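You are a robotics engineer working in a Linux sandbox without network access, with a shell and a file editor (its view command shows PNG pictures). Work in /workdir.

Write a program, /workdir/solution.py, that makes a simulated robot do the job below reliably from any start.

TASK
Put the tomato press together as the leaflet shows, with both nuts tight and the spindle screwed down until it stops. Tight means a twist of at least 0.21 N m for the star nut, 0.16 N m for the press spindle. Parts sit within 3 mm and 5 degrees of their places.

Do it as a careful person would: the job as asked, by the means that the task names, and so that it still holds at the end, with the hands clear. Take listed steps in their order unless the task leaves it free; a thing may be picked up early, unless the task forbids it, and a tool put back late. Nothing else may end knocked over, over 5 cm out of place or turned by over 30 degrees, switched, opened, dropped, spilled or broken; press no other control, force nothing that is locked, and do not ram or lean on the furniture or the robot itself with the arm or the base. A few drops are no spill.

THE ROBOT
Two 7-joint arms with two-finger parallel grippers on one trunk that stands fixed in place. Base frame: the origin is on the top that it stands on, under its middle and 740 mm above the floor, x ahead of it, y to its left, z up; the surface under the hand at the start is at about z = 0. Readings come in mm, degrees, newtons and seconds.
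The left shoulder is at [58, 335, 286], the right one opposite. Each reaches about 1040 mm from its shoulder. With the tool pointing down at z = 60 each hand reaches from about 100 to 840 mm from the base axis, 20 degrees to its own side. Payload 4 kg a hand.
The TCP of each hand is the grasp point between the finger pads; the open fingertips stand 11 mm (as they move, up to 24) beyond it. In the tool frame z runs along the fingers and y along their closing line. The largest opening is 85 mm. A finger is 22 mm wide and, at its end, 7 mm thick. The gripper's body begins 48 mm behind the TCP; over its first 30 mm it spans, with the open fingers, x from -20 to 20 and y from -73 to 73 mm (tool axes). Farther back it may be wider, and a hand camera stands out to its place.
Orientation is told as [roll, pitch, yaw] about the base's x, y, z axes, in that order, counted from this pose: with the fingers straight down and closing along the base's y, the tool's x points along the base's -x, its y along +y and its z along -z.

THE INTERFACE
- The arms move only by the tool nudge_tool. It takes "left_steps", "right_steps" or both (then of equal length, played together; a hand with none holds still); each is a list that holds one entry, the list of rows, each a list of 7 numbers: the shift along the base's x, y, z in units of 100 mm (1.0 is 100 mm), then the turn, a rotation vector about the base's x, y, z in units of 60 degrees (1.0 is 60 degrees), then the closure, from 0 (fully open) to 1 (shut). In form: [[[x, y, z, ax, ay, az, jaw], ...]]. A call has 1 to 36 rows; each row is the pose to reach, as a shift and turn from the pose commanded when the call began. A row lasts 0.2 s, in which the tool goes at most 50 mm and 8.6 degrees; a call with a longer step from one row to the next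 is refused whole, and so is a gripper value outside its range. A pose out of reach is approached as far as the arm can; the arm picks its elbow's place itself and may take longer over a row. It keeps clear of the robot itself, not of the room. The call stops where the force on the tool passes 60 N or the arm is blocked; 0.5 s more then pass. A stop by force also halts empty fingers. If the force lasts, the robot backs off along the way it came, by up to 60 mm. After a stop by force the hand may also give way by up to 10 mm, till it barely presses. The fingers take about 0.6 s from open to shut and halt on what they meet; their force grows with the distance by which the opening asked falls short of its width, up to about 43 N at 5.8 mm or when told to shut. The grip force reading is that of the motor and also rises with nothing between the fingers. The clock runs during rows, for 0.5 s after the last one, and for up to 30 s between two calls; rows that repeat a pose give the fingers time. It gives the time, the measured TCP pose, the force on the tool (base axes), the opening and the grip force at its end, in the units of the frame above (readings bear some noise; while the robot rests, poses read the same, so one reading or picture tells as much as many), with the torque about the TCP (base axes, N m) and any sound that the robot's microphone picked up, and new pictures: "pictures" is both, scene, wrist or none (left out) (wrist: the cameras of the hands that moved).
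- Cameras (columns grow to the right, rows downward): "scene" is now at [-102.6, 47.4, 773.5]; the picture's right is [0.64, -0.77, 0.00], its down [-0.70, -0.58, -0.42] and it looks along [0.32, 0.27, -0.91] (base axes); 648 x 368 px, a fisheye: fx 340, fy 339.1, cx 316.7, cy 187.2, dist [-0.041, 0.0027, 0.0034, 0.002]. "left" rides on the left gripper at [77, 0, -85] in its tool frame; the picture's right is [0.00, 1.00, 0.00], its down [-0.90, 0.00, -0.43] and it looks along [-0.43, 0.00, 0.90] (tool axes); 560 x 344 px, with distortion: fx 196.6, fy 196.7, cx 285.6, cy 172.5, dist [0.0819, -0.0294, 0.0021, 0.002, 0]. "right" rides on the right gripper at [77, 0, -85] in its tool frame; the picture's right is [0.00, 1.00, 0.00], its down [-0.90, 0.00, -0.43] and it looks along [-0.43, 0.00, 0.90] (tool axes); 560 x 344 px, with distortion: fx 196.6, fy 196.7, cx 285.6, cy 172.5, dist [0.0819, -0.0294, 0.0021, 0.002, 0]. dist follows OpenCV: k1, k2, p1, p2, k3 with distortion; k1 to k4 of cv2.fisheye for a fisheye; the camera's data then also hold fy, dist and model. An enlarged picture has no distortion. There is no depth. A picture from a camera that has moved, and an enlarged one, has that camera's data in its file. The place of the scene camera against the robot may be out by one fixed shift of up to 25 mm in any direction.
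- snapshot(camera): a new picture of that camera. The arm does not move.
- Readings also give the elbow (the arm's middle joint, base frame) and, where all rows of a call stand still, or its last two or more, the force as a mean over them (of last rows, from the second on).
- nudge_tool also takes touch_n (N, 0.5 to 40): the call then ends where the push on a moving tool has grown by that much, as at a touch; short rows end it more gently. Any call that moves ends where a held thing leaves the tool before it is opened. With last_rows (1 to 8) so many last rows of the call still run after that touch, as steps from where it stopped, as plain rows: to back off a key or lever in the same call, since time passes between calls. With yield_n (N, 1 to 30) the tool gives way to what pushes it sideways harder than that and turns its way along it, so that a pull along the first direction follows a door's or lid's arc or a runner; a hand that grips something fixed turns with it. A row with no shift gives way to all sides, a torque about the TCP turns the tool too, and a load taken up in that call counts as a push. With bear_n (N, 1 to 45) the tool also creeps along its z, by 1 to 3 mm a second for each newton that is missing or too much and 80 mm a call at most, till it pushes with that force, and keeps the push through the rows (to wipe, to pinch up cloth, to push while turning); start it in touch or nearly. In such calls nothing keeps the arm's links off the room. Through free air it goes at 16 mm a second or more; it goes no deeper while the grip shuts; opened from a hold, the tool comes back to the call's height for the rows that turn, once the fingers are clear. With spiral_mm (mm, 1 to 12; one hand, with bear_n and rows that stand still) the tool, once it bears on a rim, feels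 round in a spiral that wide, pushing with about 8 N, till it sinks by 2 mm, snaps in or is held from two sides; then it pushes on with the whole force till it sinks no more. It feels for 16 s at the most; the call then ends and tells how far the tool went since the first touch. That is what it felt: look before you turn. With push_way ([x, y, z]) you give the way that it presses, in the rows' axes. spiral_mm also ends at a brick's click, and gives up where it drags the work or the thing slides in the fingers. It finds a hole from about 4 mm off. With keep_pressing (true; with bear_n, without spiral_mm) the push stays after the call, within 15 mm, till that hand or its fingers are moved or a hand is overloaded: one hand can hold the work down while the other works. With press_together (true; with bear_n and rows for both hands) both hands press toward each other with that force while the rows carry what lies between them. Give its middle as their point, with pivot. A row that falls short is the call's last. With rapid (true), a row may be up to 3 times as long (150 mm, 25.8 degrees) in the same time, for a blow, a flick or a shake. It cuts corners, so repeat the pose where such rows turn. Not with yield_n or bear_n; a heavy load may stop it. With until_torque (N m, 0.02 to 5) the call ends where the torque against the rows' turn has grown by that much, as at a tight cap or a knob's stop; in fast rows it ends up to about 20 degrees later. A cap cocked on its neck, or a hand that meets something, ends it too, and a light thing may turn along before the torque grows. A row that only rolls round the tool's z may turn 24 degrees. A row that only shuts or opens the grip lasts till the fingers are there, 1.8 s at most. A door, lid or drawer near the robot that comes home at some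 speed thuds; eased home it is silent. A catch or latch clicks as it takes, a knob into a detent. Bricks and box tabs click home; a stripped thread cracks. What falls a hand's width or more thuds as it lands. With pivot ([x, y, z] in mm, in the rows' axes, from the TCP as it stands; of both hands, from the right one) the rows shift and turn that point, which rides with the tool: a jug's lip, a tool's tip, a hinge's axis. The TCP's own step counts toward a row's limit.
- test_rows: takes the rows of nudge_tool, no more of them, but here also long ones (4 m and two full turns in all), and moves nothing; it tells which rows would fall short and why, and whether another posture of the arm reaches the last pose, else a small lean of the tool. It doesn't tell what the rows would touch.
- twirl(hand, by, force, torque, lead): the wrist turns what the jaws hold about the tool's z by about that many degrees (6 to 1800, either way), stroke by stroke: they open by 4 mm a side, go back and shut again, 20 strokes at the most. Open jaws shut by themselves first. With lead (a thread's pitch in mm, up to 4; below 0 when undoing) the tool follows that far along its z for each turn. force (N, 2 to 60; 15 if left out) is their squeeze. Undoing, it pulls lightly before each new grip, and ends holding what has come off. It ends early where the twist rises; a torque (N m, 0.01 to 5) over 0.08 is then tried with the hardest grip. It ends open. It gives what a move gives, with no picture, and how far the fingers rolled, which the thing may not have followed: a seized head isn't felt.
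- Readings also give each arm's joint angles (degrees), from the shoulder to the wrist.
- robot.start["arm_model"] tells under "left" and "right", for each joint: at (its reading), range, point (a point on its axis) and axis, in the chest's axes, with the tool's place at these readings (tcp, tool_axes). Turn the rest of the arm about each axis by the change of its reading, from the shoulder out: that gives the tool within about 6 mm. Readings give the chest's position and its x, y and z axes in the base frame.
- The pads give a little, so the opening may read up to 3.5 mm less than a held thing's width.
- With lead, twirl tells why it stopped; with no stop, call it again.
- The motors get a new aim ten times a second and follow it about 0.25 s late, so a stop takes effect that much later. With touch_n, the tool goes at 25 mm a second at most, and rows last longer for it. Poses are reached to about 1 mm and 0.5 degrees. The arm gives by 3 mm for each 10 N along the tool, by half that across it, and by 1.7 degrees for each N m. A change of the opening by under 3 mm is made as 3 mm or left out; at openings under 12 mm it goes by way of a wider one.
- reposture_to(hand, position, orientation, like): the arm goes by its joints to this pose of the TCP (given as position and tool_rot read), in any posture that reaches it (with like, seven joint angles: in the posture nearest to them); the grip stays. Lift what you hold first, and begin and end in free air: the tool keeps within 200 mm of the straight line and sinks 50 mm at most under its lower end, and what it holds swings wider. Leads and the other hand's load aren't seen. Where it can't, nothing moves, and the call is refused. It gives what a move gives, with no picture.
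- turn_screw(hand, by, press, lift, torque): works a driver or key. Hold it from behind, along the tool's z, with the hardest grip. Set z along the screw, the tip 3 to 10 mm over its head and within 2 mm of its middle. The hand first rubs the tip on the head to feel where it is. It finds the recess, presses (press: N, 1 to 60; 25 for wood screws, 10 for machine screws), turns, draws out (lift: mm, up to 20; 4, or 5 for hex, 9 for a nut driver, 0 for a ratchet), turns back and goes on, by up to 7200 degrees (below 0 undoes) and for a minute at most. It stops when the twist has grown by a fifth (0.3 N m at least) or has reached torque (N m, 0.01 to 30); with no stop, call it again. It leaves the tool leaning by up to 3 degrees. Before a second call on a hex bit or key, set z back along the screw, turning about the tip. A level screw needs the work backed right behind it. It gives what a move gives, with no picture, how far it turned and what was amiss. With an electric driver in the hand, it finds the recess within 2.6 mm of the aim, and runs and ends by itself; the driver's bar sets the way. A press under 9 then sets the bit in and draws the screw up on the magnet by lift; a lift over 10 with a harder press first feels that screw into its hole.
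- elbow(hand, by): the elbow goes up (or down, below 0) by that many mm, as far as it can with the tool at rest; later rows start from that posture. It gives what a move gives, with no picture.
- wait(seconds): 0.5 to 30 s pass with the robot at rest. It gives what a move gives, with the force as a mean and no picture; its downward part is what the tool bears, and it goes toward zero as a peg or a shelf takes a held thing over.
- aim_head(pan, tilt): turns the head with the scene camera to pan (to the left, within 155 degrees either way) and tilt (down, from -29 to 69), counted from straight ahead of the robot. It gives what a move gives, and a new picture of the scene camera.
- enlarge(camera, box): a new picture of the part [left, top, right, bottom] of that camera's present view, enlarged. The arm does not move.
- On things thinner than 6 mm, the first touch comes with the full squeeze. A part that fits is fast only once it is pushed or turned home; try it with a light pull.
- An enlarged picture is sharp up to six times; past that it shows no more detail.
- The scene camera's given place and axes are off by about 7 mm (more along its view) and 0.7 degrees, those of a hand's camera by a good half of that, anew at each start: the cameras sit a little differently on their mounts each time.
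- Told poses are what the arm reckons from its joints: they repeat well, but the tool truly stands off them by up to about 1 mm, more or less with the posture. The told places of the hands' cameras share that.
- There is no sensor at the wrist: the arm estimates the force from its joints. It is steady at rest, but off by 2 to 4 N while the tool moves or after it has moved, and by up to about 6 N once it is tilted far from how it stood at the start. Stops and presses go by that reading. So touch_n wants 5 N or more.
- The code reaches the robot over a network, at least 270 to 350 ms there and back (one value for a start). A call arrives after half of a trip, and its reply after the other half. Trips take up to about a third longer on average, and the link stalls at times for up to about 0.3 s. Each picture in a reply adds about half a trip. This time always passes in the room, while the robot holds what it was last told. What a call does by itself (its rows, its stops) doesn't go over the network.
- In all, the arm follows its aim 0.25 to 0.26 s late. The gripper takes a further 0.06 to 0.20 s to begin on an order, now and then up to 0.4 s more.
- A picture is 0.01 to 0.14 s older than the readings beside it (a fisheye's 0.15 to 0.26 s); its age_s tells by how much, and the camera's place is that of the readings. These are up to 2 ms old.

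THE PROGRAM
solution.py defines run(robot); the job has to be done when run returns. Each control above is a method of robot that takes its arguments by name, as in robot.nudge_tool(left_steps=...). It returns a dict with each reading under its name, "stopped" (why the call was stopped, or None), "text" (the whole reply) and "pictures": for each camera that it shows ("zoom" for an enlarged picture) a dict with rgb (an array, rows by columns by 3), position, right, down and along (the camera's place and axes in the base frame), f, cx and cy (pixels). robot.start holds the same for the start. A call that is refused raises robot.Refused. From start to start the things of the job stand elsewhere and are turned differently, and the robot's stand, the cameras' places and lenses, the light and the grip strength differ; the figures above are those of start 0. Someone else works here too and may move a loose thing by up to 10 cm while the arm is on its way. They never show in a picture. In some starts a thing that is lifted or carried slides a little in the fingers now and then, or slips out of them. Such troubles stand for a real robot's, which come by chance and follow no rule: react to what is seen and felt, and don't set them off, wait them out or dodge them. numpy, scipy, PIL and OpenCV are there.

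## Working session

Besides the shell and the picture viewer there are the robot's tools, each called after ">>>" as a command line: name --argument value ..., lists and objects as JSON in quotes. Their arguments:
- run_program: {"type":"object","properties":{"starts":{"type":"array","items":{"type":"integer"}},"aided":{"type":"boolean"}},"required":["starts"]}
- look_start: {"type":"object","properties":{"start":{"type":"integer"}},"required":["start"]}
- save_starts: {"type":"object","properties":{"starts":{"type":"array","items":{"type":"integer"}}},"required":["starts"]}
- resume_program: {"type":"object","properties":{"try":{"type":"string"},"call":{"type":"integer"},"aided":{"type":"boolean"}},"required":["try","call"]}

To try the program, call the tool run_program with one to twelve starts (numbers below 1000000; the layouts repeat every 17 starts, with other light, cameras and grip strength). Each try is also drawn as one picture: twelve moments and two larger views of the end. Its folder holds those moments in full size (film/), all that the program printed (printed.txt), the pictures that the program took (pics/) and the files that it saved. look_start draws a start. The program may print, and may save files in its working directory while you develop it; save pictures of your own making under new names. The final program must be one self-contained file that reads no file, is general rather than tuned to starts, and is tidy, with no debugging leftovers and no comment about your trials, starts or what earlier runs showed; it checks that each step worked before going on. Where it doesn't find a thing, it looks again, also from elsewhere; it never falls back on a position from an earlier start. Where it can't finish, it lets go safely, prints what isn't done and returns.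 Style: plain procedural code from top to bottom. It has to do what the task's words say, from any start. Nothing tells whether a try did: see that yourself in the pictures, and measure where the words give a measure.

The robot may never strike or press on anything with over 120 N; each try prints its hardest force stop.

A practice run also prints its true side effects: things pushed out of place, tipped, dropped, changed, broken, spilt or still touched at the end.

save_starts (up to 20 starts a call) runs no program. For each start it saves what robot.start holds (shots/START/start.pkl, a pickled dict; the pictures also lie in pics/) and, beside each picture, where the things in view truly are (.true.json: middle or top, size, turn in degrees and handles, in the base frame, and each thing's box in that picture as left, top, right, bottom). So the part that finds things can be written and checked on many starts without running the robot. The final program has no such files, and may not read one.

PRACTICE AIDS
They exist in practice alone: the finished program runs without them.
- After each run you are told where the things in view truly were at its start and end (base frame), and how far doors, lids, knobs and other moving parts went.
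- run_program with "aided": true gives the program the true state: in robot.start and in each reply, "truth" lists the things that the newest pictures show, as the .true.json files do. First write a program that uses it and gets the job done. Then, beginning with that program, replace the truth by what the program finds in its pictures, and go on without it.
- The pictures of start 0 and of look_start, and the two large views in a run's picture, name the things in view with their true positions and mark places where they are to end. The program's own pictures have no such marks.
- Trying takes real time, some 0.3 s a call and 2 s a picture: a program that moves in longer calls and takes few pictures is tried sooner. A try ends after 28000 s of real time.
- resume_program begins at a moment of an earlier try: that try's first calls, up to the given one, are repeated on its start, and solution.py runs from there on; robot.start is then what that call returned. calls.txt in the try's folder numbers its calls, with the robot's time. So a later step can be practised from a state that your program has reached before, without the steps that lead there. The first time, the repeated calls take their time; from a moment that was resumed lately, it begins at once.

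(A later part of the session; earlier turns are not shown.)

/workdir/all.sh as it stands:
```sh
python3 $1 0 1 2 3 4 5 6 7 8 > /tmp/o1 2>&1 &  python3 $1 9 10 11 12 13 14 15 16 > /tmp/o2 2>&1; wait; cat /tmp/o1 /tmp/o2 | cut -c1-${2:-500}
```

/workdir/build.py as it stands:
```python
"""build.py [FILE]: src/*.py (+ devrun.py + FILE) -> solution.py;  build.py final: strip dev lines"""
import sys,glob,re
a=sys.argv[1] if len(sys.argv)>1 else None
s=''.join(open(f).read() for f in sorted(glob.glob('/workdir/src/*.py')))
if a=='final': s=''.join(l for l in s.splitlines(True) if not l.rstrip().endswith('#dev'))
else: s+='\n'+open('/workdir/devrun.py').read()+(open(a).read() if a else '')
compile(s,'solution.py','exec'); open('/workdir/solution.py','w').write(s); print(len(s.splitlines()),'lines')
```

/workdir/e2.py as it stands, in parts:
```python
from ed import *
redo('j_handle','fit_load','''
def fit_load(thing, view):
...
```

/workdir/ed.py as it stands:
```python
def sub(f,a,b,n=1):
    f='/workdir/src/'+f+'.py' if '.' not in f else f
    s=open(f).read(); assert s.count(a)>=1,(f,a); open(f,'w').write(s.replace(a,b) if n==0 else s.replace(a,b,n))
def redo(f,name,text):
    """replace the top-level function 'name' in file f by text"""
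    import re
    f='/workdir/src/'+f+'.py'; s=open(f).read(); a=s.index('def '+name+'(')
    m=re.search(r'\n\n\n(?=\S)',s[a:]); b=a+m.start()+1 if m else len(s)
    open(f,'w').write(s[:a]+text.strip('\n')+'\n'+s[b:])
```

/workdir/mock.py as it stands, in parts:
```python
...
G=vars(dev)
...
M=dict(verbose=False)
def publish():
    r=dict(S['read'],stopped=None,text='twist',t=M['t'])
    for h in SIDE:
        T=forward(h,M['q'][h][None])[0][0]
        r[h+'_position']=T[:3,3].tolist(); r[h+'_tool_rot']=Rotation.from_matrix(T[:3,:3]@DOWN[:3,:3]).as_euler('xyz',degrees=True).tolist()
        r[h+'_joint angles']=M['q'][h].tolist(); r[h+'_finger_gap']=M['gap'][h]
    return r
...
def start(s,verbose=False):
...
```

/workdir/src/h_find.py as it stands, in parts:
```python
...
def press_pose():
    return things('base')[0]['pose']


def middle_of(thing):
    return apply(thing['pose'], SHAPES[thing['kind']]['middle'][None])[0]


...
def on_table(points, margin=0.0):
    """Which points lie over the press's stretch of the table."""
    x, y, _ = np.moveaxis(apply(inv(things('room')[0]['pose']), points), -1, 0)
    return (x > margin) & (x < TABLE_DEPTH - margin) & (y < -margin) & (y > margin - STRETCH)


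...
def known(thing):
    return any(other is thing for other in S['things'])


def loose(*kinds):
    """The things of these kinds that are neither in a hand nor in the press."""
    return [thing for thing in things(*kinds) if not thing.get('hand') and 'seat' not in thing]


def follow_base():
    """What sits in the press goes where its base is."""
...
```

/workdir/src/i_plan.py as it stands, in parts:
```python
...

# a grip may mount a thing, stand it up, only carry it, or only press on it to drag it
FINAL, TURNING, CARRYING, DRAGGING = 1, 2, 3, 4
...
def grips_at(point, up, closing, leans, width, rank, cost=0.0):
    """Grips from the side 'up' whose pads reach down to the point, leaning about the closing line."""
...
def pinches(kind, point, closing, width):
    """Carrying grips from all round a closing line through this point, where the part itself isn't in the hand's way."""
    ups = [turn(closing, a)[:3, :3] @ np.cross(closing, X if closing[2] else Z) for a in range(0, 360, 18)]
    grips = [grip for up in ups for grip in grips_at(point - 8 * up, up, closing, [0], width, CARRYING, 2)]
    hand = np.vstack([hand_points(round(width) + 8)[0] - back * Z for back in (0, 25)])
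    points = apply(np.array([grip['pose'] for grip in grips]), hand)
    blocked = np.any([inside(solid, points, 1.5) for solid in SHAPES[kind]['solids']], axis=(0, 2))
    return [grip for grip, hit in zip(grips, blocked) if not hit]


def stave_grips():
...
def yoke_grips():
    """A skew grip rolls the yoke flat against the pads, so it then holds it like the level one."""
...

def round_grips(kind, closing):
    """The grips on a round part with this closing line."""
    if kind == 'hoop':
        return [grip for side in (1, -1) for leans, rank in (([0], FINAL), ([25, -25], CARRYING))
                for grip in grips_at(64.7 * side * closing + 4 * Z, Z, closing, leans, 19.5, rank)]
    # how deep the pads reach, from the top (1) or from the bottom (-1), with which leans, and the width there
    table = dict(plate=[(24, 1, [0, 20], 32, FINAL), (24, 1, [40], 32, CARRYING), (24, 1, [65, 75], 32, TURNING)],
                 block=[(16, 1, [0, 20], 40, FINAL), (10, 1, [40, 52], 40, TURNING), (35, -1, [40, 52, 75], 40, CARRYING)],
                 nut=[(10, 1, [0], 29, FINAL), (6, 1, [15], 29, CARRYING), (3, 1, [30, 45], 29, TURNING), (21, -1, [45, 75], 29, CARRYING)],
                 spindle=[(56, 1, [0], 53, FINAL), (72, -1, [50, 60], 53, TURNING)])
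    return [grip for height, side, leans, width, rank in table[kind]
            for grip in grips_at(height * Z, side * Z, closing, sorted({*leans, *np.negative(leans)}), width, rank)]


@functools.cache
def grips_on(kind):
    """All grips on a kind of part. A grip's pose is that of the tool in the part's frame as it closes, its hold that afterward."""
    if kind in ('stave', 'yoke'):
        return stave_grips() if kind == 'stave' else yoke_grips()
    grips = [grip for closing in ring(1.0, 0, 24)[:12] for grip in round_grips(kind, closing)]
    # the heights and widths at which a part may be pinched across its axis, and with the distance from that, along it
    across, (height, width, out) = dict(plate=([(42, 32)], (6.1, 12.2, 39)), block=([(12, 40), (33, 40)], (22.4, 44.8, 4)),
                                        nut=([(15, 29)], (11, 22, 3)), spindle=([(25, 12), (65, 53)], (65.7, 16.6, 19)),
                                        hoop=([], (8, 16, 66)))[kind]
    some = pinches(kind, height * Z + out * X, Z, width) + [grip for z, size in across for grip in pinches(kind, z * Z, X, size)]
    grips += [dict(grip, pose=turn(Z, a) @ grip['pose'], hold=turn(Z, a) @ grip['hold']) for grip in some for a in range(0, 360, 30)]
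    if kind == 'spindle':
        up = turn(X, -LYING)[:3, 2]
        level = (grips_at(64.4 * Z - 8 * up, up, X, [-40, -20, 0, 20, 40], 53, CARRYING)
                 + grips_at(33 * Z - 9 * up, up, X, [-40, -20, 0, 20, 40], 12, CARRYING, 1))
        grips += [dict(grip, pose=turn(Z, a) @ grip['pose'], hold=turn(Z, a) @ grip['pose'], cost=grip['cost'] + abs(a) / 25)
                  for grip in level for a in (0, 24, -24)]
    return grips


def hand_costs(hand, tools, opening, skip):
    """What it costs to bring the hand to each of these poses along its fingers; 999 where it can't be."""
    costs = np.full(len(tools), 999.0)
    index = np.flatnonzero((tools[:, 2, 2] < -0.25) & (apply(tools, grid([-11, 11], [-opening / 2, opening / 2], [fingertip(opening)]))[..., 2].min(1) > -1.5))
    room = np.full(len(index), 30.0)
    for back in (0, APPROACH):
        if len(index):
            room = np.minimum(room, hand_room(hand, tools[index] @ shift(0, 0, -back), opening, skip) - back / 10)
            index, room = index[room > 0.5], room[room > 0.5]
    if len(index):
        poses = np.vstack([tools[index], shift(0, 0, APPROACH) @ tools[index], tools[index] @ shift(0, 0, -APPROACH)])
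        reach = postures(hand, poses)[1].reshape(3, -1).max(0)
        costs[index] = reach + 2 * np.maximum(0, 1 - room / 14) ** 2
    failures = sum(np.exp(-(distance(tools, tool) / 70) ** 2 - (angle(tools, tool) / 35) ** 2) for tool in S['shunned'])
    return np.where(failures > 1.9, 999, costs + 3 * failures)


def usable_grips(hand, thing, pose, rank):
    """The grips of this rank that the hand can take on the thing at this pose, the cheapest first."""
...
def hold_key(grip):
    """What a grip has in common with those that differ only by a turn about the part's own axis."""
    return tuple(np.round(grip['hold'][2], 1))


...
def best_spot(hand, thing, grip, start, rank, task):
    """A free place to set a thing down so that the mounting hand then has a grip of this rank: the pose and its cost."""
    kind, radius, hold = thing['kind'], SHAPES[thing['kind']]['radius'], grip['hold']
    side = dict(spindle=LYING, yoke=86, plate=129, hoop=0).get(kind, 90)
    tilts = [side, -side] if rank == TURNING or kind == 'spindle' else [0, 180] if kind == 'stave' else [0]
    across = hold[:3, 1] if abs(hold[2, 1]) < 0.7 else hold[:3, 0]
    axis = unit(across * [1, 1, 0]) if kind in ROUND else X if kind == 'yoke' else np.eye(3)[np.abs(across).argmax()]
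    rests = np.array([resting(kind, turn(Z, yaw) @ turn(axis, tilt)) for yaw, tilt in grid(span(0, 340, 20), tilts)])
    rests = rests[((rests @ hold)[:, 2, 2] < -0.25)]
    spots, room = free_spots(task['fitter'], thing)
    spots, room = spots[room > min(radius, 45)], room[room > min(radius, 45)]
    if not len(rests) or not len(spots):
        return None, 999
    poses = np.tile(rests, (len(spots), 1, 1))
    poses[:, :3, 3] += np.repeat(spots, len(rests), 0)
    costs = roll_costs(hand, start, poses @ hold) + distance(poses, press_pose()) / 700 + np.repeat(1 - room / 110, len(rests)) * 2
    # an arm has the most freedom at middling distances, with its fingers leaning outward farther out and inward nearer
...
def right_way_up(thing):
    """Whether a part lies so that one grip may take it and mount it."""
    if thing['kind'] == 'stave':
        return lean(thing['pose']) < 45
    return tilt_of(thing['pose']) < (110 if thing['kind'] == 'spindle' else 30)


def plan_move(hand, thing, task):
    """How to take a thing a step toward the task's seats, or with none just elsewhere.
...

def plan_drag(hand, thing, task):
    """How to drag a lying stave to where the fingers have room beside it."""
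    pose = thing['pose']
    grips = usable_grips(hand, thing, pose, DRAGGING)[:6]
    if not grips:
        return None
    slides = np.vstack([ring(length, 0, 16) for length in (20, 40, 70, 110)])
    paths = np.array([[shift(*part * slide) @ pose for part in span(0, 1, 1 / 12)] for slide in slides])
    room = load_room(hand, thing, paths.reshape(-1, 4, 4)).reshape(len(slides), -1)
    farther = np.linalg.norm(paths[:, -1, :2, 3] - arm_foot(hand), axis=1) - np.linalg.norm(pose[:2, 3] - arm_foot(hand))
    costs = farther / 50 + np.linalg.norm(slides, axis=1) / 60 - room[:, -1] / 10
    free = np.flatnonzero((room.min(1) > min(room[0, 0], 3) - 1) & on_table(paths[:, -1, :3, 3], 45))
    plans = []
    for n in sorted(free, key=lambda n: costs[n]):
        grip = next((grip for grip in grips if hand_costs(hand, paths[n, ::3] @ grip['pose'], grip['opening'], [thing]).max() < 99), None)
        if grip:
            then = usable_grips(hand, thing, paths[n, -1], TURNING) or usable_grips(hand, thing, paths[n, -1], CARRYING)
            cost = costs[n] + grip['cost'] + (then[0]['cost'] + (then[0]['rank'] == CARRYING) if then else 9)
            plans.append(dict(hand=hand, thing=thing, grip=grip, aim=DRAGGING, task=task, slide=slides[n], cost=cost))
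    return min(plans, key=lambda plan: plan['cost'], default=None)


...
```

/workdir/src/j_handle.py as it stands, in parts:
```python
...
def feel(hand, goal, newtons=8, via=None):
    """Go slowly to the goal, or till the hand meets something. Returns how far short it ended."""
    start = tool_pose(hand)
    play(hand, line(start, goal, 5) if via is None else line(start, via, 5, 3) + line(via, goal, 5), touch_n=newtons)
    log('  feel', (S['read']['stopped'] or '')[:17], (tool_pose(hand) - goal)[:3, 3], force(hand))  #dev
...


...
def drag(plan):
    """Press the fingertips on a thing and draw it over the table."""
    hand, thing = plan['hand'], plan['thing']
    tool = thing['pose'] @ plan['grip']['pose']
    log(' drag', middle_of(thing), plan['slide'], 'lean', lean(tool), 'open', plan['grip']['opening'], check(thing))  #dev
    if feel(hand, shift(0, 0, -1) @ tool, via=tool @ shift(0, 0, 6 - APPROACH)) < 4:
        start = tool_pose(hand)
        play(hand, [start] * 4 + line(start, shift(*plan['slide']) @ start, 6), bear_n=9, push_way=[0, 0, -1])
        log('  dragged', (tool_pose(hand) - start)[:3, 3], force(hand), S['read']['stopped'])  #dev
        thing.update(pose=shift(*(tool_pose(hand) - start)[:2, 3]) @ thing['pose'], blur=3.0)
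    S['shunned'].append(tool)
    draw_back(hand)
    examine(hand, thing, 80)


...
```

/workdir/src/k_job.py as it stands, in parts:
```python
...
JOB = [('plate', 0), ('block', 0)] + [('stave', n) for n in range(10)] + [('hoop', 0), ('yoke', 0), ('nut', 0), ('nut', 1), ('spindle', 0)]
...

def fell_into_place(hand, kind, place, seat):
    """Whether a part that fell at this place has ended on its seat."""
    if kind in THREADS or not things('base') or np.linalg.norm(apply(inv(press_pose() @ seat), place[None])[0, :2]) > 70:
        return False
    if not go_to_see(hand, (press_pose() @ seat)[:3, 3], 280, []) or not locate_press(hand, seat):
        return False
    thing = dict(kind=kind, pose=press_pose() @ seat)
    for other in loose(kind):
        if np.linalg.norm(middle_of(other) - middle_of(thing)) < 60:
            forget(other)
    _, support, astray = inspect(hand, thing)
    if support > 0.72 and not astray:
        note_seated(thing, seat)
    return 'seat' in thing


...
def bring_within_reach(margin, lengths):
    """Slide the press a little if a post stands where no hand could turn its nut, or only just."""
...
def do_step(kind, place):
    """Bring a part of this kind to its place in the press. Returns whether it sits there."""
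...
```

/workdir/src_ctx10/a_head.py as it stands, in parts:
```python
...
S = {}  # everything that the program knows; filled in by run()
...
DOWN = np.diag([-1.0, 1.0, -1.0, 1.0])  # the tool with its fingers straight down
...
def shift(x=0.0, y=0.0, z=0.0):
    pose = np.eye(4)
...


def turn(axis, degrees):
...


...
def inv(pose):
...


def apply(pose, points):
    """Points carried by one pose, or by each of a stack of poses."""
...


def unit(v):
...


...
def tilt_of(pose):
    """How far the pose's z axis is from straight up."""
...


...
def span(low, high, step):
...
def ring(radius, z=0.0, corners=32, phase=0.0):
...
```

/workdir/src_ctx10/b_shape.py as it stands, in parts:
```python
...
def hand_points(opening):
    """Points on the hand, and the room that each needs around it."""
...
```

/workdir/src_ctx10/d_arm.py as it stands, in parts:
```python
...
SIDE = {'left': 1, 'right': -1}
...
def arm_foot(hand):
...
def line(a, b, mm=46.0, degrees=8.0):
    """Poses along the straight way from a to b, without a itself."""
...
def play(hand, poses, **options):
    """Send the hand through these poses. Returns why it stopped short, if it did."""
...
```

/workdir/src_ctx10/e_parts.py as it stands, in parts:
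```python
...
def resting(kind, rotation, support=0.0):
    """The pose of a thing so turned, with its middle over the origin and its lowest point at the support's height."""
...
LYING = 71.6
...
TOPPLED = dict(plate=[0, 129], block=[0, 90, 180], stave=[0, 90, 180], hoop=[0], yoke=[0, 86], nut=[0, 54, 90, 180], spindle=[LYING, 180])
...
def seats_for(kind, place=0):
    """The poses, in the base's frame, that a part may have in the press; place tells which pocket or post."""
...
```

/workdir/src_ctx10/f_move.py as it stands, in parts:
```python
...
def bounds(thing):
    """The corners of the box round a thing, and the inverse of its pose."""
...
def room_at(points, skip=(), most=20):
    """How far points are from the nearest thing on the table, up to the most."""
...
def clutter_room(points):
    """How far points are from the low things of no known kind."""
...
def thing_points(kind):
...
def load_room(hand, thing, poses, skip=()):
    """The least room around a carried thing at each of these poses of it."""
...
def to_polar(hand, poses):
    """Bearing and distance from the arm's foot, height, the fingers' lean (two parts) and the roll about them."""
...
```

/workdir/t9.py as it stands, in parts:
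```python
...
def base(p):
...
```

```bash
cd /workdir; cat > t82.py <<'EOF'
"""t82.py layouts: Monte-Carlo of toppled parts in the mock. env KINDS, N, ONLY=kind:n"""
from mock import *
import copy
KINDS=os.environ.get('KINDS','plate block hoop yoke nut spindle').split(); N=int(os.environ.get('N',4)); ONLY=os.environ.get('ONLY')
G['hunt']=lambda *a:M['notes'].append('hunt'); G['fell_into_place']=lambda *a:False
def case(s,kind,n,base):
    rng=np.random.default_rng([s,n,len(kind),ord(kind[0])])
    S.update(copy.deepcopy(base[0])); M.update(copy.deepcopy(base[1])); S['read']=publish(); M['verbose']=bool(ONLY)
    idx=[k for k,_ in JOB].index(kind)+(int(rng.integers(10)) if kind=='stave' else int(rng.integers(2)) if kind=='nut' else 0)
    for k,pl in JOB[:idx]:
        th=(loose(k) or [None])[0]
        if th: th.update(seat=seats_for(k,pl)[0],slack=False); S['seated'].append(th); follow_base()
    if not loose(kind): return None
    th=loose(kind)[0]; a=middle_of(th)*[1,1,0]; b=press_pose()[:3,3]
    for _ in range(50):
        u=rng.random()**1.5; p=a+u*(b-a)+np.r_[rng.normal(0,45,2),0]; tilt=rng.choice(TOPPLED[kind][:2] if kind=='stave' else TOPPLED[kind])*(rng.choice([1,-1]) if kind=='yoke' else 1)
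        rest=resting(kind,turn(Z,rng.random()*360)@turn(X,90 if kind=='stave' else tilt)); way=ring(1.,0,1,rng.random()*360)[0]
        P=np.array([shift(*(p+d*way))@rest for d in np.arange(0,80,1.5)]); pts=apply(P,thing_points(kind))
        ok=(np.minimum(room_at(pts,[th]),clutter_room(pts)+8).min(1)>0)&on_table(pts,5).all(1)
        if ok.any(): break
    th.update(pose=P[ok.argmax()],fallen=True); S['fallen'].add(kind); d=(middle_of(th)[:2].round(),round(tilt_of(th['pose'])),'touch'*int(ok.argmax()>0))
    others=[o for o in loose(kind) if o is not th]
    M['notes']=[]; M['stop']=None; t=M['t']; ok=do_step(kind,JOB[idx][1])
    if ok and known(th) and 'seat' not in th: ok=False
    return ok,d,M['t']-t,M['notes']
for s in map(int,sys.argv[1:]):
    start(s); bring_within_reach(4,[20,34,46]); base=copy.deepcopy(({k:v for k,v in S.items() if k not in('robot',)},dict(M))); out=[]
    for kind in KINDS:
        for n in range(N):
            if ONLY and ONLY!='%s:%d'%(kind,n): continue
            r=case(s,kind,n,base)
            if r is None: continue
            out.append(kind[:2]+'%.0f'%r[2] if r[0] else '')
            if not r[0] or r[2]>330: print(' ','FAIL' if not r[0] else 'slow',s,kind,n,r[1],'/'.join(r[3][:12]),flush=True)
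    print(s,len(out),'cases, failed',out.count(''),flush=True)
EOF
time N=4 sh all.sh t82.py 200
```

```text
  FAIL 0 nut 1 (array([299., 313.]), 180, '') nL
0 24 cases, failed 1
  FAIL 1 plate 1 (array([-56., 134.]), 129, '') pL2/pL2/pL2/pL2/pL2/pL2/pL2/pL2/pL2/pL2/pL2/pL2
  FAIL 1 nut 0 (array([301., 334.]), 54, 'touch') search/search/search/search
  FAIL 1 nut 2 (array([293.,  91.]), 90, '') nL1/nL1/nL
1 24 cases, failed 3
  FAIL 2 block 2 (array([109.,  52.]), 180, '') bR2/search/search/search/search
  FAIL 2 nut 0 (array([422., 192.]), 90, '') nL2/nL1/nL
2 24 cases, failed 2
  FAIL 3 plate 2 (array([  29., -131.]), 129, '') pR2/pL2/pL2/pL2/pL2/pL2/pL2/pL2/pL2/pL2/pL2/pL2
  FAIL 3 plate 3 (array([ 121., -116.]), 129, 'touch') search/search/search/search
  FAIL 3 nut 1 (array([506., 207.]), 180, 'touch') search/search/search/search
3 24 cases, failed 3
  FAIL 4 plate 2 (array([ 55., 100.]), 129, 'touch') search/search/search/search
  FAIL 4 plate 3 (array([-124.,  -10.]), 0, '') search/search/search
  FAIL 4 nut 0 (array([426., 150.]), 54, '') nL1/nL
  FAIL 4 nut 2 (array([360., 257.]), 180, 'touch') search/search/search/search
  FAIL 4 nut 3 (array([378., 102.]), 90, '') nL2/nL1/nL
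4 24 cases, failed 5
  FAIL 5 nut 2 (array([402., 534.]), 54, '') nL1/nL
5 24 cases, failed 1
  FAIL 6 nut 1 (array([406., 441.]), 0, 'touch') search/search/search/search
  FAIL 6 nut 3 (array([145., 254.]), 54, '') nL2/nL1/nL
6 24 cases, failed 2
  FAIL 7 nut 0 (array([562., 217.]), 90, '') nL2/nL1/nL
  FAIL 7 nut 2 (array([505., 270.]), 180, 'touch') search/search/search/search
7 24 cases, failed 2
  FAIL 8 plate 1 (array([307., 180.]), 129, 'touch') pL2/pL2/pL2/pL2/pL2/pL2/pL2/pL2/pL2/pL2/pL2/pL2
  FAIL 8 plate 2 (array([184., 299.]), 129, 'touch') pL2/pL2/pL2/pL2/pL2/pL2/pL2/pL2/pL2/pL2/pL2/pL2
  FAIL 8 nut 2 (array([346., 409.]), 0, 'touch') nL1/nL1/nL
  FAIL 8 nut 3 (array([299., 269.]), 54, '') nL1/nL1/nL
8 24 cases, failed 4
  FAIL 9 nut 0 (array([386., 265.]), 90, 'touch') nL2/nL1/nL
  FAIL 9 nut 3 (array([219., 492.]), 0, '') nL
9 24 cases, failed 2
  FAIL 10 nut 3 (array([372., 362.]), 180, '') nL2/nL1/nL
10 24 cases, failed 1
  FAIL 11 nut 0 (array([238., 383.]), 0, '') nL
  FAIL 11 nut 1 (array([363., 246.]), 54, '') nL1/nL
  FAIL 11 nut 2 (array([307., 335.]), 90, '') nL2/nL1/nL
11 24 cases, failed 3
  FAIL 12 plate 3 (array([184., 218.]), 129, 'touch') sL1/search/search/search/search
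  FAIL 12 nut 1 (array([178., 631.]), 180, 'touch') nL1/nL
12 24 cases, failed 2
  FAIL 13 yoke 3 (array([375., 893.]), 0, 'touch') search/search/search/search
  FAIL 13 nut 0 (array([316., 258.]), 90, 'touch') nL2/nL1/nL
  FAIL 13 nut 3 (array([288., 247.]), 180, '') nL2/nL1/nL
13 24 cases, failed 3
14 23 cases, failed 0
  FAIL 15 plate 1 (array([131., 164.]), 129, 'touch') search/search/search/search
  FAIL 15 plate 2 (array([179., 277.]), 129, '') pL2/pL2/pL1/pL2/pL2/pL2/pL2/pL2/pL2/pL2/pL2/pL2
  FAIL 15 nut 1 (array([226.,  22.]), 54, 'touch') nL
  FAIL 15 nut 2 (array([78., 43.]), 180, '') nL2/nL1/nL
15 24 cases, failed 4
  FAIL 16 nut 2 (array([77., 11.]), 54, 'touch') search/search/search/search
  FAIL 16 nut 3 (array([383.,  -6.]), 180, '') nR1/nL
16 24 cases, failed 2
real	9m5.926s
user	15m20.375s
sys	0m0.646s
```

```bash
cd /workdir; sed -i "s/    if ok and known(th) and 'seat' not in th: ok=False/    if ok and kind=='nut' and 'seat' not in th and not th.get('placed'): ok=False/" t82.py; sed -i "s/    others=\[o for o in loose(kind) if o is not th\]/    for o in [o for o in loose(kind) if o is not th and kind=='nut']: forget(o)/" t82.py; cat > tt.py <<'EOF'
from mock import *
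start(1)
for kind in ('plate','block','nut','spindle','yoke'):
    print(kind)
    seen=set()
    for g in grips_on(kind):
        if g['rank']!=TURNING or hold_key(g) in seen: continue
        seen.add(hold_key(g)); pts,needs=hand_points(int(g['width']+11))
        side = dict(spindle=LYING, yoke=86, plate=129).get(kind, 90)
        out=[]
        for tilt in (0,side,-side,180):
            ax=unit(g['hold'][:3,1]*[1,1,0]) if kind!='yoke' else X
            T=resting(kind,turn(ax,tilt))@g['pose']; z=apply(T,pts)[:,2]
            out.append('%4d: lean %3.0f low %4.0f'%(tilt,180-tilt_of(T),np.where(needs>0,z+2,99).min()))
        print('  ',hold_key(g)[:3],' | '.join(out))
EOF
python3 tt.py | sed 's/np.float64//g'; ONLY=plate:1 KINDS=plate python3 t82.py 1 | grep "pick\|NO" | head -8
```

```text
plate
   ((-1.0), (0.0), (-0.3))    0: lean  75 low  -33 |  129: lean  54 low   29 | -129: lean 156 low -215 |  180: lean 105 low  -71
   ((-0.9), (0.0), (-0.4))    0: lean  65 low  -11 |  129: lean  64 low   18 | -129: lean 166 low -223 |  180: lean 115 low -109
   ((0.9), (0.0), (-0.4))    0: lean  65 low   30 |  129: lean 166 low -223 | -129: lean  64 low  -22 |  180: lean 115 low -122
   ((1.0), (0.0), (-0.3))    0: lean  75 low   10 |  129: lean 156 low -215 | -129: lean  54 low    1 |  180: lean 105 low  -99
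block
   ((-0.8), (0.0), (-0.6))    0: lean  52 low    5 |   90: lean  38 low   36 |  -90: lean 142 low -196 |  180: lean 128 low -159
   ((-0.6), (0.0), (-0.8))    0: lean  40 low   33 |   90: lean  50 low   28 |  -90: lean 130 low -166 |  180: lean 140 low -190
   ((0.6), (0.0), (-0.8))    0: lean  40 low   37 |   90: lean 130 low -166 |  -90: lean  50 low    6 |  180: lean 140 low -190
   ((0.8), (0.0), (-0.6))    0: lean  52 low   30 |   90: lean 142 low -196 |  -90: lean  38 low   34 |  180: lean 128 low -159
nut
   ((-0.7), (0.0), (-0.7))    0: lean  45 low   15 |   90: lean  45 low   25 |  -90: lean 135 low -186 |  180: lean 135 low -195
   ((-0.5), (0.0), (-0.9))    0: lean  30 low   35 |   90: lean  60 low   15 |  -90: lean 120 low -147 |  180: lean 150 low -224
   ((0.5), (0.0), (-0.9))    0: lean  30 low   35 |   90: lean 120 low -141 |  -90: lean  60 low  -22 |  180: lean 150 low -224
   ((0.7), (0.0), (-0.7))    0: lean  45 low   27 |   90: lean 135 low -186 |  -90: lean  45 low   13 |  180: lean 135 low -195
spindle
   ((0.9), (0.0), (0.5))    0: lean 120 low  -96 |   71: lean 168 low -219 |  -71: lean  48 low   34 |  180: lean  60 low  -23
   ((0.8), (0.0), (0.6))    0: lean 130 low -126 |   71: lean 158 low -214 |  -71: lean  58 low   27 |  180: lean  50 low    0
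   ((-0.8), (0.0), (0.6))    0: lean 130 low -126 |   71: lean  58 low  -10 |  -71: lean 158 low -214 |  180: lean  50 low   24
   ((-0.9), (0.0), (0.5))    0: lean 120 low -101 |   71: lean  48 low   13 |  -71: lean 168 low -219 |  180: lean  60 low   17
yoke
   ((0.8), (0.0), (-0.6))    0: lean  56 low   20 |   86: lean 142 low -196 |  -86: lean  30 low   36 |  180: lean 124 low -115
   ((-0.8), (0.0), (-0.6))    0: lean  56 low  -17 |   86: lean  30 low   36 |  -86: lean 142 low -196 |  180: lean 124 low -115
   ((0.9), (0.0), (-0.5))    0: lean  63 low    8 |   86: lean 149 low -209 |  -86: lean  23 low   40 |  180: lean 117 low -103
   ((-0.9), (0.0), (-0.5))    0: lean  63 low  -32 |   86: lean  23 low   40 |  -86: lean 149 low -209 |  180: lean 117 low  -93
48  pick plate left [-55.7 133.8  26.3] aim 2 lean 60.8 open 43 
   NO way_by_rows left [-117.  219.  160.  -56.  -24.  -40.] [-41. 371. 161.  53.  10. 101.] [ 24.  44. -37. 139. -33.  47. 128.] [  83.   44.   18.   99.   30.   76. -143.] [None, np.float64(161.17834741298546), 200, 270, 350, 430]
   NO way_by_joints left [ 24.  44. -37. 139. -33.  47. 128.] [  83.   44.   18.   99.   30.   76. -143.]
   NO travel left [-41. 371. 161.  53.  10. 101.] [  83.   44.   18.   99.   30.   76. -143.]
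   NO go_over left [-41. 371.  33.  53.  10. 101.] 128.0
   NO way_by_rows left [-117.  219.  160.  -56.  -24.  -40.] [ -36.  372.  161.  -52.   13. -104.] [ 24.  44. -37. 139. -33.  47. 128.] [ -4.  46. -17.  95. -28.  79. 144.] [None, np.float64(161.17834741298546), 200, 270, 350, 430]
75  pick plate left [349.6 102.2  26.3] aim 2 lean 54.0 open 43 
92  pick plate left [349.6 102.2  26.3] aim 2 lean 54.0 open 43 
```

```bash
cd /workdir; cat > /tmp/e.py <<'EOF'
from ed import *
sub('i_plan',"(24, 1, [40], 32, CARRYING), (24, 1, [65, 75], 32, TURNING)]","(24, 1, [40, 65], 32, CARRYING), (21, 1, [75], 32, TURNING)]")
sub('i_plan',"tools[:, 2, 2] < -0.25","tools[:, 2, 2] < -0.15")
sub('i_plan',"[:, 2, 2] < -0.25)]","[:, 2, 2] < -0.15)]")
sub('i_plan','''    if kind in ('stave', 'yoke'):
        return stave_grips() if kind == 'stave' else yoke_grips()
    grips = [grip for closing in ring(1.0, 0, 24)[:12] for grip in round_grips(kind, closing)]
''','''    grips = stave_grips() if kind == 'stave' else yoke_grips() if kind == 'yoke' else round_grips(kind)
    for grip in grips if kind in ('plate', 'yoke') else []:
        if grip['rank'] == TURNING and grip['hold'][2, 0] < 0:
            grip['rank'] = CARRYING  # the camera would meet the table before the part stands
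    return grips


def round_grips(kind):
    grips = [grip for closing in ring(1.0, 0, 24)[:12] for grip in grips_across(kind, closing)]
''')
sub('i_plan','def round_grips(kind, closing):','def grips_across(kind, closing):')
s=open('/workdir/src/i_plan.py').read()
a=s.index('@functools.cache\ndef grips_on'); b=s.index('def round_grips(kind):'); c=s.index('def hand_costs')
open('/workdir/src/i_plan.py','w').write(s[:a]+s[b:c]+s[a:b]+s[c:])
redo('i_plan','plan_drag','''
def pushes(hand, thing, way):
    """The ways to set the shut fingers behind a part that is to be pushed this way, the cheapest first."""
    middle, across = middle_of(thing) * [1, 1, 0], np.cross(Z, way)
    points = apply(thing['pose'], thing_points(thing['kind'])) - middle
    behind = middle + way * ((points[np.abs(points @ across) < 15] @ way).min() - 17) + 4 * Z
    grips = [grip for closing in (way, across) for grip in grips_at(behind, Z, closing, [0, 20, -20, 40, -40], 2, DRAGGING)]
    costs = hand_costs(hand, np.array([grip['pose'] for grip in grips]), 2, [])
    found = [dict(grip, pose=inv(thing['pose']) @ grip['pose'], opening=2, cost=grip['cost'] + cost) for grip, cost in zip(grips, costs) if cost < 99]
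    return sorted(found, key=lambda grip: grip['cost'])


def plan_drag(hand, thing, task):
    """How to drag a lying stave, or to push another part that is on the table, to where the fingers have room to grip it."""
    pose, pushed = thing['pose'], thing['kind'] != 'stave'
    presses = usable_grips(hand, thing, pose, DRAGGING)
    if bounds(thing)[0][2] > 3 if pushed else not presses:
        return None
    slides = np.vstack([ring(length, 0, 16) for length in (20, 40, 70, 110)])
    paths = np.array([[shift(*part * slide) @ pose for part in span(0, 1, 1 / 12)] for slide in slides])
    room = load_room(hand, thing, paths.reshape(-1, 4, 4)).reshape(len(slides), -1)
    farther = np.linalg.norm(paths[:, -1, :2, 3] - arm_foot(hand), axis=1) - np.linalg.norm(pose[:2, 3] - arm_foot(hand))
    costs = farther / 50 * (not pushed) + np.linalg.norm(slides, axis=1) / 60 - room[:, -1] / 10
    free = np.flatnonzero((room.min(1) > min(room[0, 0], 3) - 1) & on_table(paths[:, -1, :3, 3], 45 + 55 * pushed))
    plans = []
    for n in sorted(free, key=lambda n: costs[n]):
        grips = (pushes(hand, thing, unit(slides[n])) if pushed else presses)[:6]
        grip = next((grip for grip in grips if hand_costs(hand, paths[n, ::3] @ grip['pose'], grip['opening'], [thing]).max() < 99), None)
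        if grip:
            then = next(filter(None, (usable_grips(hand, thing, paths[n, -1], rank) for rank in (FINAL, TURNING, CARRYING))), None)
            cost = costs[n] + grip['cost'] + (then[0]['cost'] + (then[0]['rank'] == CARRYING) if then else 9)
            plans.append(dict(hand=hand, thing=thing, grip=grip, aim=DRAGGING, task=task, slide=slides[n], cost=cost))
    return min(plans, key=lambda plan: plan['cost'], default=None)
''')
sub('j_handle','''"""Press the fingertips on a thing and draw it over the table."""''','''"""Draw a stave over the table under the fingertips, or push another part before them."""''')
sub('j_handle','''        play(hand, [start] * 4 + line(start, shift(*plan['slide']) @ start, 6), bear_n=9, push_way=[0, 0, -1])
''','''        if thing['kind'] == 'stave':
            play(hand, [start] * 4 + line(start, shift(*plan['slide']) @ start, 6), bear_n=9, push_way=[0, 0, -1])
        else:
            feel(hand, shift(*plan['slide'] + 4 * unit(plan['slide'])) @ start, 14)
            thing['fallen'] = True
''')
sub('i_plan',"# a grip may mount a thing, stand it up, only carry it, or only press on it to drag it","# a grip may mount a thing, stand it up, only carry it, or only drag or push it")
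EOF
PYTHONPATH=/workdir python3 /tmp/e.py; python3 build.py x4.py; time KINDS="plate nut block" N=4 sh all.sh t82.py 200
```

```text
2487 lines
0 12 cases, failed 0
  FAIL 1 nut 0 (array([301., 334.]), 54, 'touch') search/search/search/search
1 12 cases, failed 1
  FAIL 2 block 2 (array([109.,  52.]), 180, '') bR2/drag/drag/drag/drag/elbow/elbow/drag/drag/drag/drag/drag
2 12 cases, failed 1
  FAIL 3 nut 1 (array([506., 207.]), 180, 'touch') search/search/search/search
3 12 cases, failed 1
  FAIL 4 plate 2 (array([ 55., 100.]), 129, 'touch') drag/drag/drag/drag/drag/drag/search/search/search/search
  FAIL 4 plate 3 (array([-124.,  -10.]), 0, '') drag/search/search/search/search
  FAIL 4 nut 2 (array([360., 257.]), 180, 'touch') search/search/search/search
4 12 cases, failed 3
5 12 cases, failed 0
  FAIL 6 nut 1 (array([406., 441.]), 0, 'touch') drag/search/search/search/search
6 12 cases, failed 1
  FAIL 7 nut 2 (array([505., 270.]), 180, 'touch') search/search/search/search
7 12 cases, failed 1
8 12 cases, failed 0
  FAIL 9 nut 3 (array([219., 492.]), 0, '') search/search/search/search
9 12 cases, failed 1
10 12 cases, failed 0
  FAIL 11 nut 0 (array([238., 383.]), 0, '') search/search/search/search
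11 12 cases, failed 1
  FAIL 12 nut 1 (array([178., 631.]), 180, 'touch') search/search/search/search
12 12 cases, failed 1
13 12 cases, failed 0
14 11 cases, failed 0
  FAIL 15 plate 1 (array([131., 164.]), 129, 'touch') search/search/search/search
  FAIL 15 nut 1 (array([226.,  22.]), 54, 'touch') drag/search/search/search/search
15 12 cases, failed 2
  FAIL 16 nut 2 (array([77., 11.]), 54, 'touch') search/search/search/search
16 12 cases, failed 1
real	6m55.826s
user	11m4.019s
sys	0m0.995s
```

```bash
cd /workdir; cat > t83.py <<'EOF'
"""t83.py layout:kind:n ... : set up a Monte-Carlo case and tell what is wrong"""
import sys; A=sys.argv[1:]; sys.argv=sys.argv[:1]
import t82
from t82 import *
for a in A:
    s,kind,n=a.split(':'); s=int(s); n=int(n)
    start(s); bring_within_reach(4,[20,34,46]); base=copy.deepcopy(({k:v for k,v in S.items() if k not in('robot',)},dict(M)))
    t82.do_step=lambda *a:False
    case(s,kind,n,base); th=[t for t in loose(kind) if t.get('fallen')][0]
    pts=apply(th['pose'],thing_points(kind)); near=[(o['kind'],round(float(room_at(pts,[x for x in S['things'] if x is not o],60).min()))) for o in S['things'] if o is not th and o['kind']!='stave' or 'seat' not in o and o is not th]
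    L=inv(press_pose())@th['pose']
    print(a,'at',middle_of(th).round(),'in press',apply(inv(press_pose()),middle_of(th)[None])[0].round(),'axis',L[:3,2].round(1),[x for x in near if x[1]<60],'clutter',clutter_room(pts).min().round())
    for h in SIDE:
        print('   ',h,'polar',to_polar(h,shift(*middle_of(th))@DOWN)[:2].round(),'grips',[len(usable_grips(h,th,th['pose'],r)) for r in (1,2,3)],'pushes',[len(pushes(h,th,w)) for w in ring(1.,0,16)])
EOF
python3 t83.py 1:nut:0 3:nut:1 4:nut:2 6:nut:1 7:nut:2 9:nut:3 11:nut:0 12:nut:1 15:nut:1 16:nut:2 15:plate:1 4:plate:2 2:block:2
```

```text
1:nut:0 at [301. 334.  14.] in press [  44. -100.   14.] axis [0.3 0.7 0.6] [('base', 0), ('plate', 41)] clutter 549.0
    left polar [  1. 241.] grips [0, 0, 0] pushes [2, 0, 0, 0, 0, 0, 0, 0, 0, 0, 0, 0, 0, 2, 0, 2]
    right polar [ 70. 706.] grips [0, 0, 0] pushes [0, 2, 2, 2, 0, 0, 0, 0, 0, 0, 0, 0, 0, 2, 2, 2]
3:nut:1 at [506. 207.  11.] in press [-61.  86.  11.] axis [ 0.  0. -1.] [('base', 0), ('plate', 41)] clutter 612.0
    left polar [-15. 463.] grips [0, 0, 0] pushes [0, 0, 0, 0, 4, 6, 5, 3, 5, 6, 6, 2, 0, 0, 0, 0]
    right polar [ 50. 698.] grips [0, 0, 0] pushes [0, 0, 0, 0, 1, 2, 1, 0, 3, 2, 0, 0, 0, 0, 0, 0]
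4:nut:2 at [360. 257.  11.] in press [-96.  45.  11.] axis [ 0.  0. -1.] [('base', 0), ('plate', 41)] clutter 392.0
    left polar [-14. 309.] grips [0, 0, 0] pushes [0, 0, 0, 0, 0, 3, 1, 1, 2, 4, 6, 0, 0, 0, 0, 0]
    right polar [ 63. 659.] grips [0, 0, 0] pushes [0, 0, 0, 0, 0, 1, 1, 2, 0, 2, 4, 0, 0, 0, 0, 0]
6:nut:1 at [406. 441.  11.] in press [-91.  55.  11.] axis [ 0. -0.  1.] [('base', 0), ('plate', 42)] clutter 562.0
    left polar [ 18. 364.] grips [0, 0, 0] pushes [0, 0, 0, 2, 5, 4, 1, 2, 4, 2, 0, 0, 0, 0, 0, 0]
    right polar [ 66. 845.] grips [0, 0, 0] pushes [0, 0, 0, 2, 4, 2, 0, 2, 2, 0, 0, 0, 0, 0, 0, 0]
7:nut:2 at [505. 270.  11.] in press [-60.  88.  11.] axis [-0.  0. -1.] [('base', 1), ('plate', 42)] clutter 654.0
    left polar [ -8. 449.] grips [0, 0, 0] pushes [0, 0, 0, 0, 3, 5, 5, 4, 4, 6, 6, 2, 0, 0, 0, 0]
    right polar [ 53. 747.] grips [0, 0, 0] pushes [0, 0, 0, 0, 1, 1, 0, 0, 3, 2, 0, 0, 0, 0, 0, 0]
9:nut:3 at [219. 492.  11.] in press [ 98. -57.  11.] axis [-0.  0.  1.] [('base', 7), ('plate', 49)] clutter 473.0
    left polar [ 46. 227.] grips [0, 0, 0] pushes [0, 0, 0, 0, 0, 0, 0, 0, 0, 0, 0, 0, 0, 0, 0, 2]
    right polar [ 79. 838.] grips [0, 0, 0] pushes [4, 0, 0, 0, 2, 0, 0, 0, 0, 0, 0, 0, 0, 0, 0, 0]
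11:nut:0 at [238. 383.  11.] in press [107. -39.  11.] axis [0. 0. 1.] [('base', 2), ('plate', 49)] clutter 455.0
    left polar [ 16. 185.] grips [0, 0, 0] pushes [0, 0, 0, 0, 1, 0, 0, 0, 0, 0, 0, 0, 0, 0, 0, 0]
    right polar [ 76. 734.] grips [0, 0, 0] pushes [0, 0, 0, 1, 0, 0, 0, 0, 0, 0, 0, 0, 0, 0, 0, 0]
12:nut:1 at [178. 631.  11.] in press [-43. -98.  11.] axis [-0. -0. -1.] [('base', 1), ('plate', 42)] clutter 622.0
    left polar [ 69. 324.] grips [0, 0, 0] pushes [7, 4, 0, 0, 0, 0, 0, 0, 0, 0, 0, 4, 7, 4, 4, 4]
    right polar [ 83. 968.] grips [0, 0, 0] pushes [0, 0, 0, 0, 0, 0, 0, 0, 0, 0, 0, 0, 0, 0, 0, 0]
15:nut:1 at [226.  22.  14.] in press [266. 117.  14.] axis [0.6 0.5 0.6] [('spindle', 28)] clutter -8.0
    left polar [-62. 350.] grips [0, 0, 0] pushes [0, 3, 8, 8, 12, 9, 10, 7, 4, 0, 0, 0, 0, 0, 0, 0]
    right polar [ 65. 389.] grips [0, 0, 0] pushes [0, 0, 6, 3, 9, 8, 6, 3, 0, 0, 0, 0, 0, 0, 0, 0]
16:nut:2 at [77. 11. 14.] in press [426. -28.  14.] axis [0.7 0.5 0.6] [('trunk', 8), ('spindle', 1)] clutter 147.0
    left polar [-87. 319.] grips [0, 0, 0] pushes [0, 0, 0, 0, 2, 3, 0, 0, 0, 0, 0, 0, 0, 0, 0, 0]
    right polar [ 87. 342.] grips [0, 0, 0] pushes [0, 0, 0, 0, 2, 1, 0, 0, 0, 0, 0, 0, 0, 0, 0, 0]
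15:plate:1 at [131. 164.  26.] in press [232. -51.  26.] axis [-0.6 -0.5 -0.6] [('base', 55), ('hoop', 0), ('spindle', 44)] clutter 59.0
    left polar [-67. 180.] grips [0, 0, 0] pushes [0, 0, 0, 0, 0, 0, 0, 0, 0, 0, 0, 0, 0, 0, 0, 0]
    right polar [ 82. 499.] grips [0, 0, 0] pushes [0, 0, 0, 0, 0, 0, 0, 0, 0, 0, 0, 0, 0, 0, 0, 0]
4:plate:2 at [ 55. 100.  26.] in press [230. -62.  26.] axis [-0.3 -0.7 -0.6] [('trunk', 0), ('base', 39), ('hoop', 41)] clutter 301.0
    left polar [-91. 230.] grips [0, 0, 3] pushes [0, 0, 0, 0, 0, 1, 2, 1, 0, 0, 0, 0, 0, 0, 0, 2]
    right polar [ 91. 430.] grips [0, 0, 3] pushes [0, 0, 0, 0, 0, 1, 0, 1, 0, 0, 0, 0, 1, 0, 0, 0]
2:block:2 at [109.  52.  22.] in press [325.  11.  22.] axis [-0. -0. -1.] [('trunk', 35), ('hoop', 16), ('holder', 13)] clutter 250.0
    left polar [-80. 282.] grips [0, 0, 4] pushes [0, 0, 0, 0, 0, 0, 0, 3, 4, 4, 1, 0, 0, 0, 0, 0]
    right polar [ 83. 385.] grips [0, 0, 22] pushes [0, 0, 0, 0, 0, 0, 0, 3, 4, 4, 3, 0, 0, 0, 0, 2]
```

```bash
cd /workdir; cat > /tmp/e.py <<'EOF'
from ed import *
sub('i_plan','''    some = pinches(kind, height * Z + out * X, Z, width) + [grip for z, size in across for grip in pinches(kind, z * Z, X, size)]
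    grips += [dict(grip, pose=turn(Z, a) @ grip['pose'], hold=turn(Z, a) @ grip['hold']) for grip in some for a in range(0, 360, 30)]
''','''    some = pinches(kind, height * Z + out * X, Z, width)
    some += [grip for z, size in across for aside in [0, 6][:1 + (size > 20)] for grip in pinches(kind, z * Z + aside * Y, X, size)]
    grips += [dict(grip, pose=turn(Z, a) @ grip['pose'], hold=turn(Z, a) @ grip['hold']) for grip in some for a in range(0, 360, 18)]
''')
sub('i_plan','''    slides = np.vstack([ring(length, 0, 16) for length in (20, 40, 70, 110)])''','''    slides = np.vstack([ring(length, 0, 24 if pushed else 16) for length in (20, 40, 70, 110)])''')
sub('i_plan','''(room.min(1) > min(room[0, 0], 3) - 1) &''','''(room.min(1) > min(room[0, 0], 3) - 1 - 3 * pushed) &''')
EOF
PYTHONPATH=/workdir python3 /tmp/e.py; python3 build.py x4.py; python3 t83.py 1:nut:0 3:nut:1 4:nut:2 6:nut:1 7:nut:2 9:nut:3 11:nut:0 12:nut:1 15:nut:1 16:nut:2 | grep -o "^[0-9]*:nut:[0-9]\|grips \[[^]]*\]" | paste - - -; (for c in 1:nut:0 3:nut:1 4:nut:2 6:nut:1 7:nut:2; do KINDS=nut ONLY=${c#*:} python3 t82.py ${c%%:*} | grep "pick\|drag\|cases" | cut -c1-100 | head -6; done) > /tmp/o1 & (for c in 9:nut:3 11:nut:0 12:nut:1 15:nut:1 16:nut:2; do KINDS=nut ONLY=${c#*:} python3 t82.py ${c%%:*} | grep "pick\|drag\|cases" | cut -c1-100 | head -6; done) > /tmp/o2; wait; cat /tmp/o1 /tmp/o2 | grep -v dragged
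```

```text
2488 lines
1:nut:0	grips [0, 0, 0]	grips [0, 0, 1]
3:nut:1	grips [0, 0, 0]	grips [0, 0, 0]
4:nut:2	grips [0, 0, 0]	grips [0, 0, 0]
6:nut:1	grips [0, 0, 1]	grips [0, 0, 0]
7:nut:2	grips [0, 0, 0]	grips [0, 0, 0]
9:nut:3	grips [0, 0, 0]	grips [0, 0, 0]
11:nut:0	grips [0, 0, 0]	grips [0, 0, 0]
12:nut:1	grips [0, 0, 0]	grips [0, 0, 0]
15:nut:1	grips [0, 0, 5]	grips [0, 0, 5]
16:nut:2	grips [0, 0, 0]	grips [0, 0, 0]
58  pick nut right [300.9 334.   13.7] aim 2 lean 29.0 open 35 
101  pick nut left [283.4  81.9  14.3] aim 1 lean 45.0 open 40 
126  pick nut left [349.6 102.2  11. ] aim None lean 0.0 open 40 
1 1 cases, failed 0
46  drag [506. 207.  11.] [ -5.2 -19.3   0. ] lean 20.0 open 2 
60  drag [499.8 183.8  11. ] [ 5.2 19.3  0. ] lean 40.0 open 2 
89  drag [506. 207.  11.] [ 0. 20.  0.] lean 20.0 open 2 
4 1 cases, failed 1
67  pick nut left [406.4 441.3  11. ] aim 1 lean 36.0 open 40 
89  pick nut left [511.8 192.4  11. ] aim None lean 0.0 open 40 
6 1 cases, failed 0
46  drag [505.  269.6  11. ] [10.4 38.6  0. ] lean 20.0 open 2 
60  pick nut left [516.3 312.1  11. ] aim 2 lean 45.0 open 40 
90  pick nut left [601.5 330.   14.3] aim 1 lean 60.0 open 40 
115  pick nut left [601.5 330.   11. ] aim None lean 0.0 open 40 
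7 1 cases, failed 0
9 1 cases, failed 1
11 1 cases, failed 1
12 1 cases, failed 1
48  pick nut left [226.2  22.1  13.7] aim 1 lean 14.5 open 40 
83  pick nut left [492.2 260.7  11. ] aim None lean 0.0 open 40 
15 1 cases, failed 0
16 1 cases, failed 1
```

```bash
cd /workdir; cat > /tmp/e.py <<'EOF'
from ed import *
sub('i_plan','grips_at(point - 8 * up, up,','grips_at(point - 6.5 * up, up,')
sub('i_plan','nut=([(15, 29)]','nut=([(11.5, 29)]')
EOF
PYTHONPATH=/workdir python3 /tmp/e.py; python3 build.py x4.py; python3 t83.py 1:nut:0 3:nut:1 4:nut:2 6:nut:1 7:nut:2 9:nut:3 11:nut:0 12:nut:1 15:nut:1 16:nut:2 | grep -o "^[0-9]*:nut:[0-9]\|grips \[[^]]*\]" | paste - - -; KINDS=block ONLY=block:2 python3 t82.py 2 | grep "pick\|drag\|cases\|NO go\|NO tra" | grep -v dragged | cut -c1-150 | head -16
```

```text
2488 lines
1:nut:0	grips [0, 0, 0]	grips [0, 0, 1]
3:nut:1	grips [0, 0, 9]	grips [0, 0, 0]
4:nut:2	grips [0, 0, 0]	grips [0, 0, 0]
6:nut:1	grips [0, 0, 3]	grips [0, 0, 0]
7:nut:2	grips [0, 0, 13]	grips [0, 0, 0]
9:nut:3	grips [0, 0, 0]	grips [0, 0, 0]
11:nut:0	grips [0, 0, 0]	grips [0, 0, 0]
12:nut:1	grips [0, 0, 3]	grips [0, 0, 0]
15:nut:1	grips [0, 0, 1]	grips [0, 0, 1]
16:nut:2	grips [0, 0, 0]	grips [0, 0, 0]
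45  pick block left [109.1  52.2  22.4] aim 2 lean 36.0 open 51 
81  pick block left [426.3 161.8  20. ] aim 1 lean 50.0 open 51 
103  pick block left [387.5 161.2  22.4] aim None lean 20.0 open 51 
2 1 cases, failed 0
```

```bash
cd /workdir; (time sh all.sh t34.py 330) 2>&1 | sed 's/st[0-9]*\/sL2\/sL1\/sL //g; s/ st[0-9]* / /g; s/ st[0-9]* / /g'
```

```text
0 cpu 32 t 1264 rep 28 pl51/pL1/pL bl29 st59 st104/drag/drag/drag/sL1/sL ho58/hL1/hL yo59/yL1/yL nu120 nu114 sp155
1 cpu 17 t 1259 rep 32 pl48 bl27 st64 ho26 yo26 nu154/nL1/nL1/nL nu110 sp133
2 cpu 15 t 1197 rep 23 pl52 bl62/bR1/bL st61 st56 ho51/hL1/hL yo27 nu111 nu107 sp148
3 cpu 19 t 1276 rep 27 pl71/pR1/pL bl23 st63 st129/yL1/sL2/sL1/sL st82/drag/sL1/sL ho26 yo27 nu138/nL1/nL nu110 sp139
4 cpu 22 t 1390 rep 62 pl89/pR1/pL bl100/bR1/bL st59 ho73/hL/hL yo26 nu116 nu108 sp161
5 cpu 15 t 1249 rep 33 pl37 bl29 st52 st104/yL1/sL2/sL1/sL ho26 yo25 nu114 nu122 sp147
6 cpu 29 t 1269 rep 32 pl47/shift[42. 18.]/pL bl50/bL1/bL st60 ho26 yo29 nu143/nL1/nL nu112 sp158
7 cpu 28 t 1289 rep 30 pl48 bl27 st55 st121/yL1/sL2/sL1/sL st99/drag/sL2/sL1/sL st72/drag/sL1/sL ho55/hL1/hL yo27 nu115 nu112 sp116
8 cpu 18 t 1134 rep 29 pl28 bl30 st68 st67 ho27 yo27 nu132/nL1/nL nu116 sp142
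9 cpu 14 t 1143 rep 21 pl31 bl24 st54 ho49/hL1/hL yo34 nu110 nu112 sp139
10 cpu 14 t 1022 rep 19 pl31 bl28 st27 st57 st72/drag/sL1/sL ho48/hL1/hL yo27 nu111 nu121 sp158
11 cpu 16 t 1229 rep 28 pl34 bl28 st58 st77/drag/sL1/sL ho57/hL1/hL yo26 nu117 nu121 sp143
12 cpu 16 t 1239 rep 27 pl29 bl32 st55 st122/yL1/sL2/sL1/sL ho51/hL1/hL yo26 nu136/nL1/nL nu108 sp150
13 cpu 18 t 1266 rep 29 pl39 bl41 st54 st73/drag/sL1/sL ho29 yo53/yL1/yL nu123 nu129 sp144
14 cpu 17 t 1136 rep 23 pl30 bl28 st64 st80/drag/sL1/sL ho50/hL1/hL yo27 nu114 nu0/search/searchFAIL[] sp147
15 cpu 17 t 1255 rep 33 pl50 bl74/bR1/bL st53 st72/drag/sL1/sL ho27 yo27 nu153/nR1/nL nu110 sp111
16 cpu 21 t 1271 rep 42 pl28 bl76/bL1/bL st56 ho27 yo26 nu157/nR1/nL nu121 sp165

real	3m17.890s
user	5m28.076s
sys	0m0.626s
```

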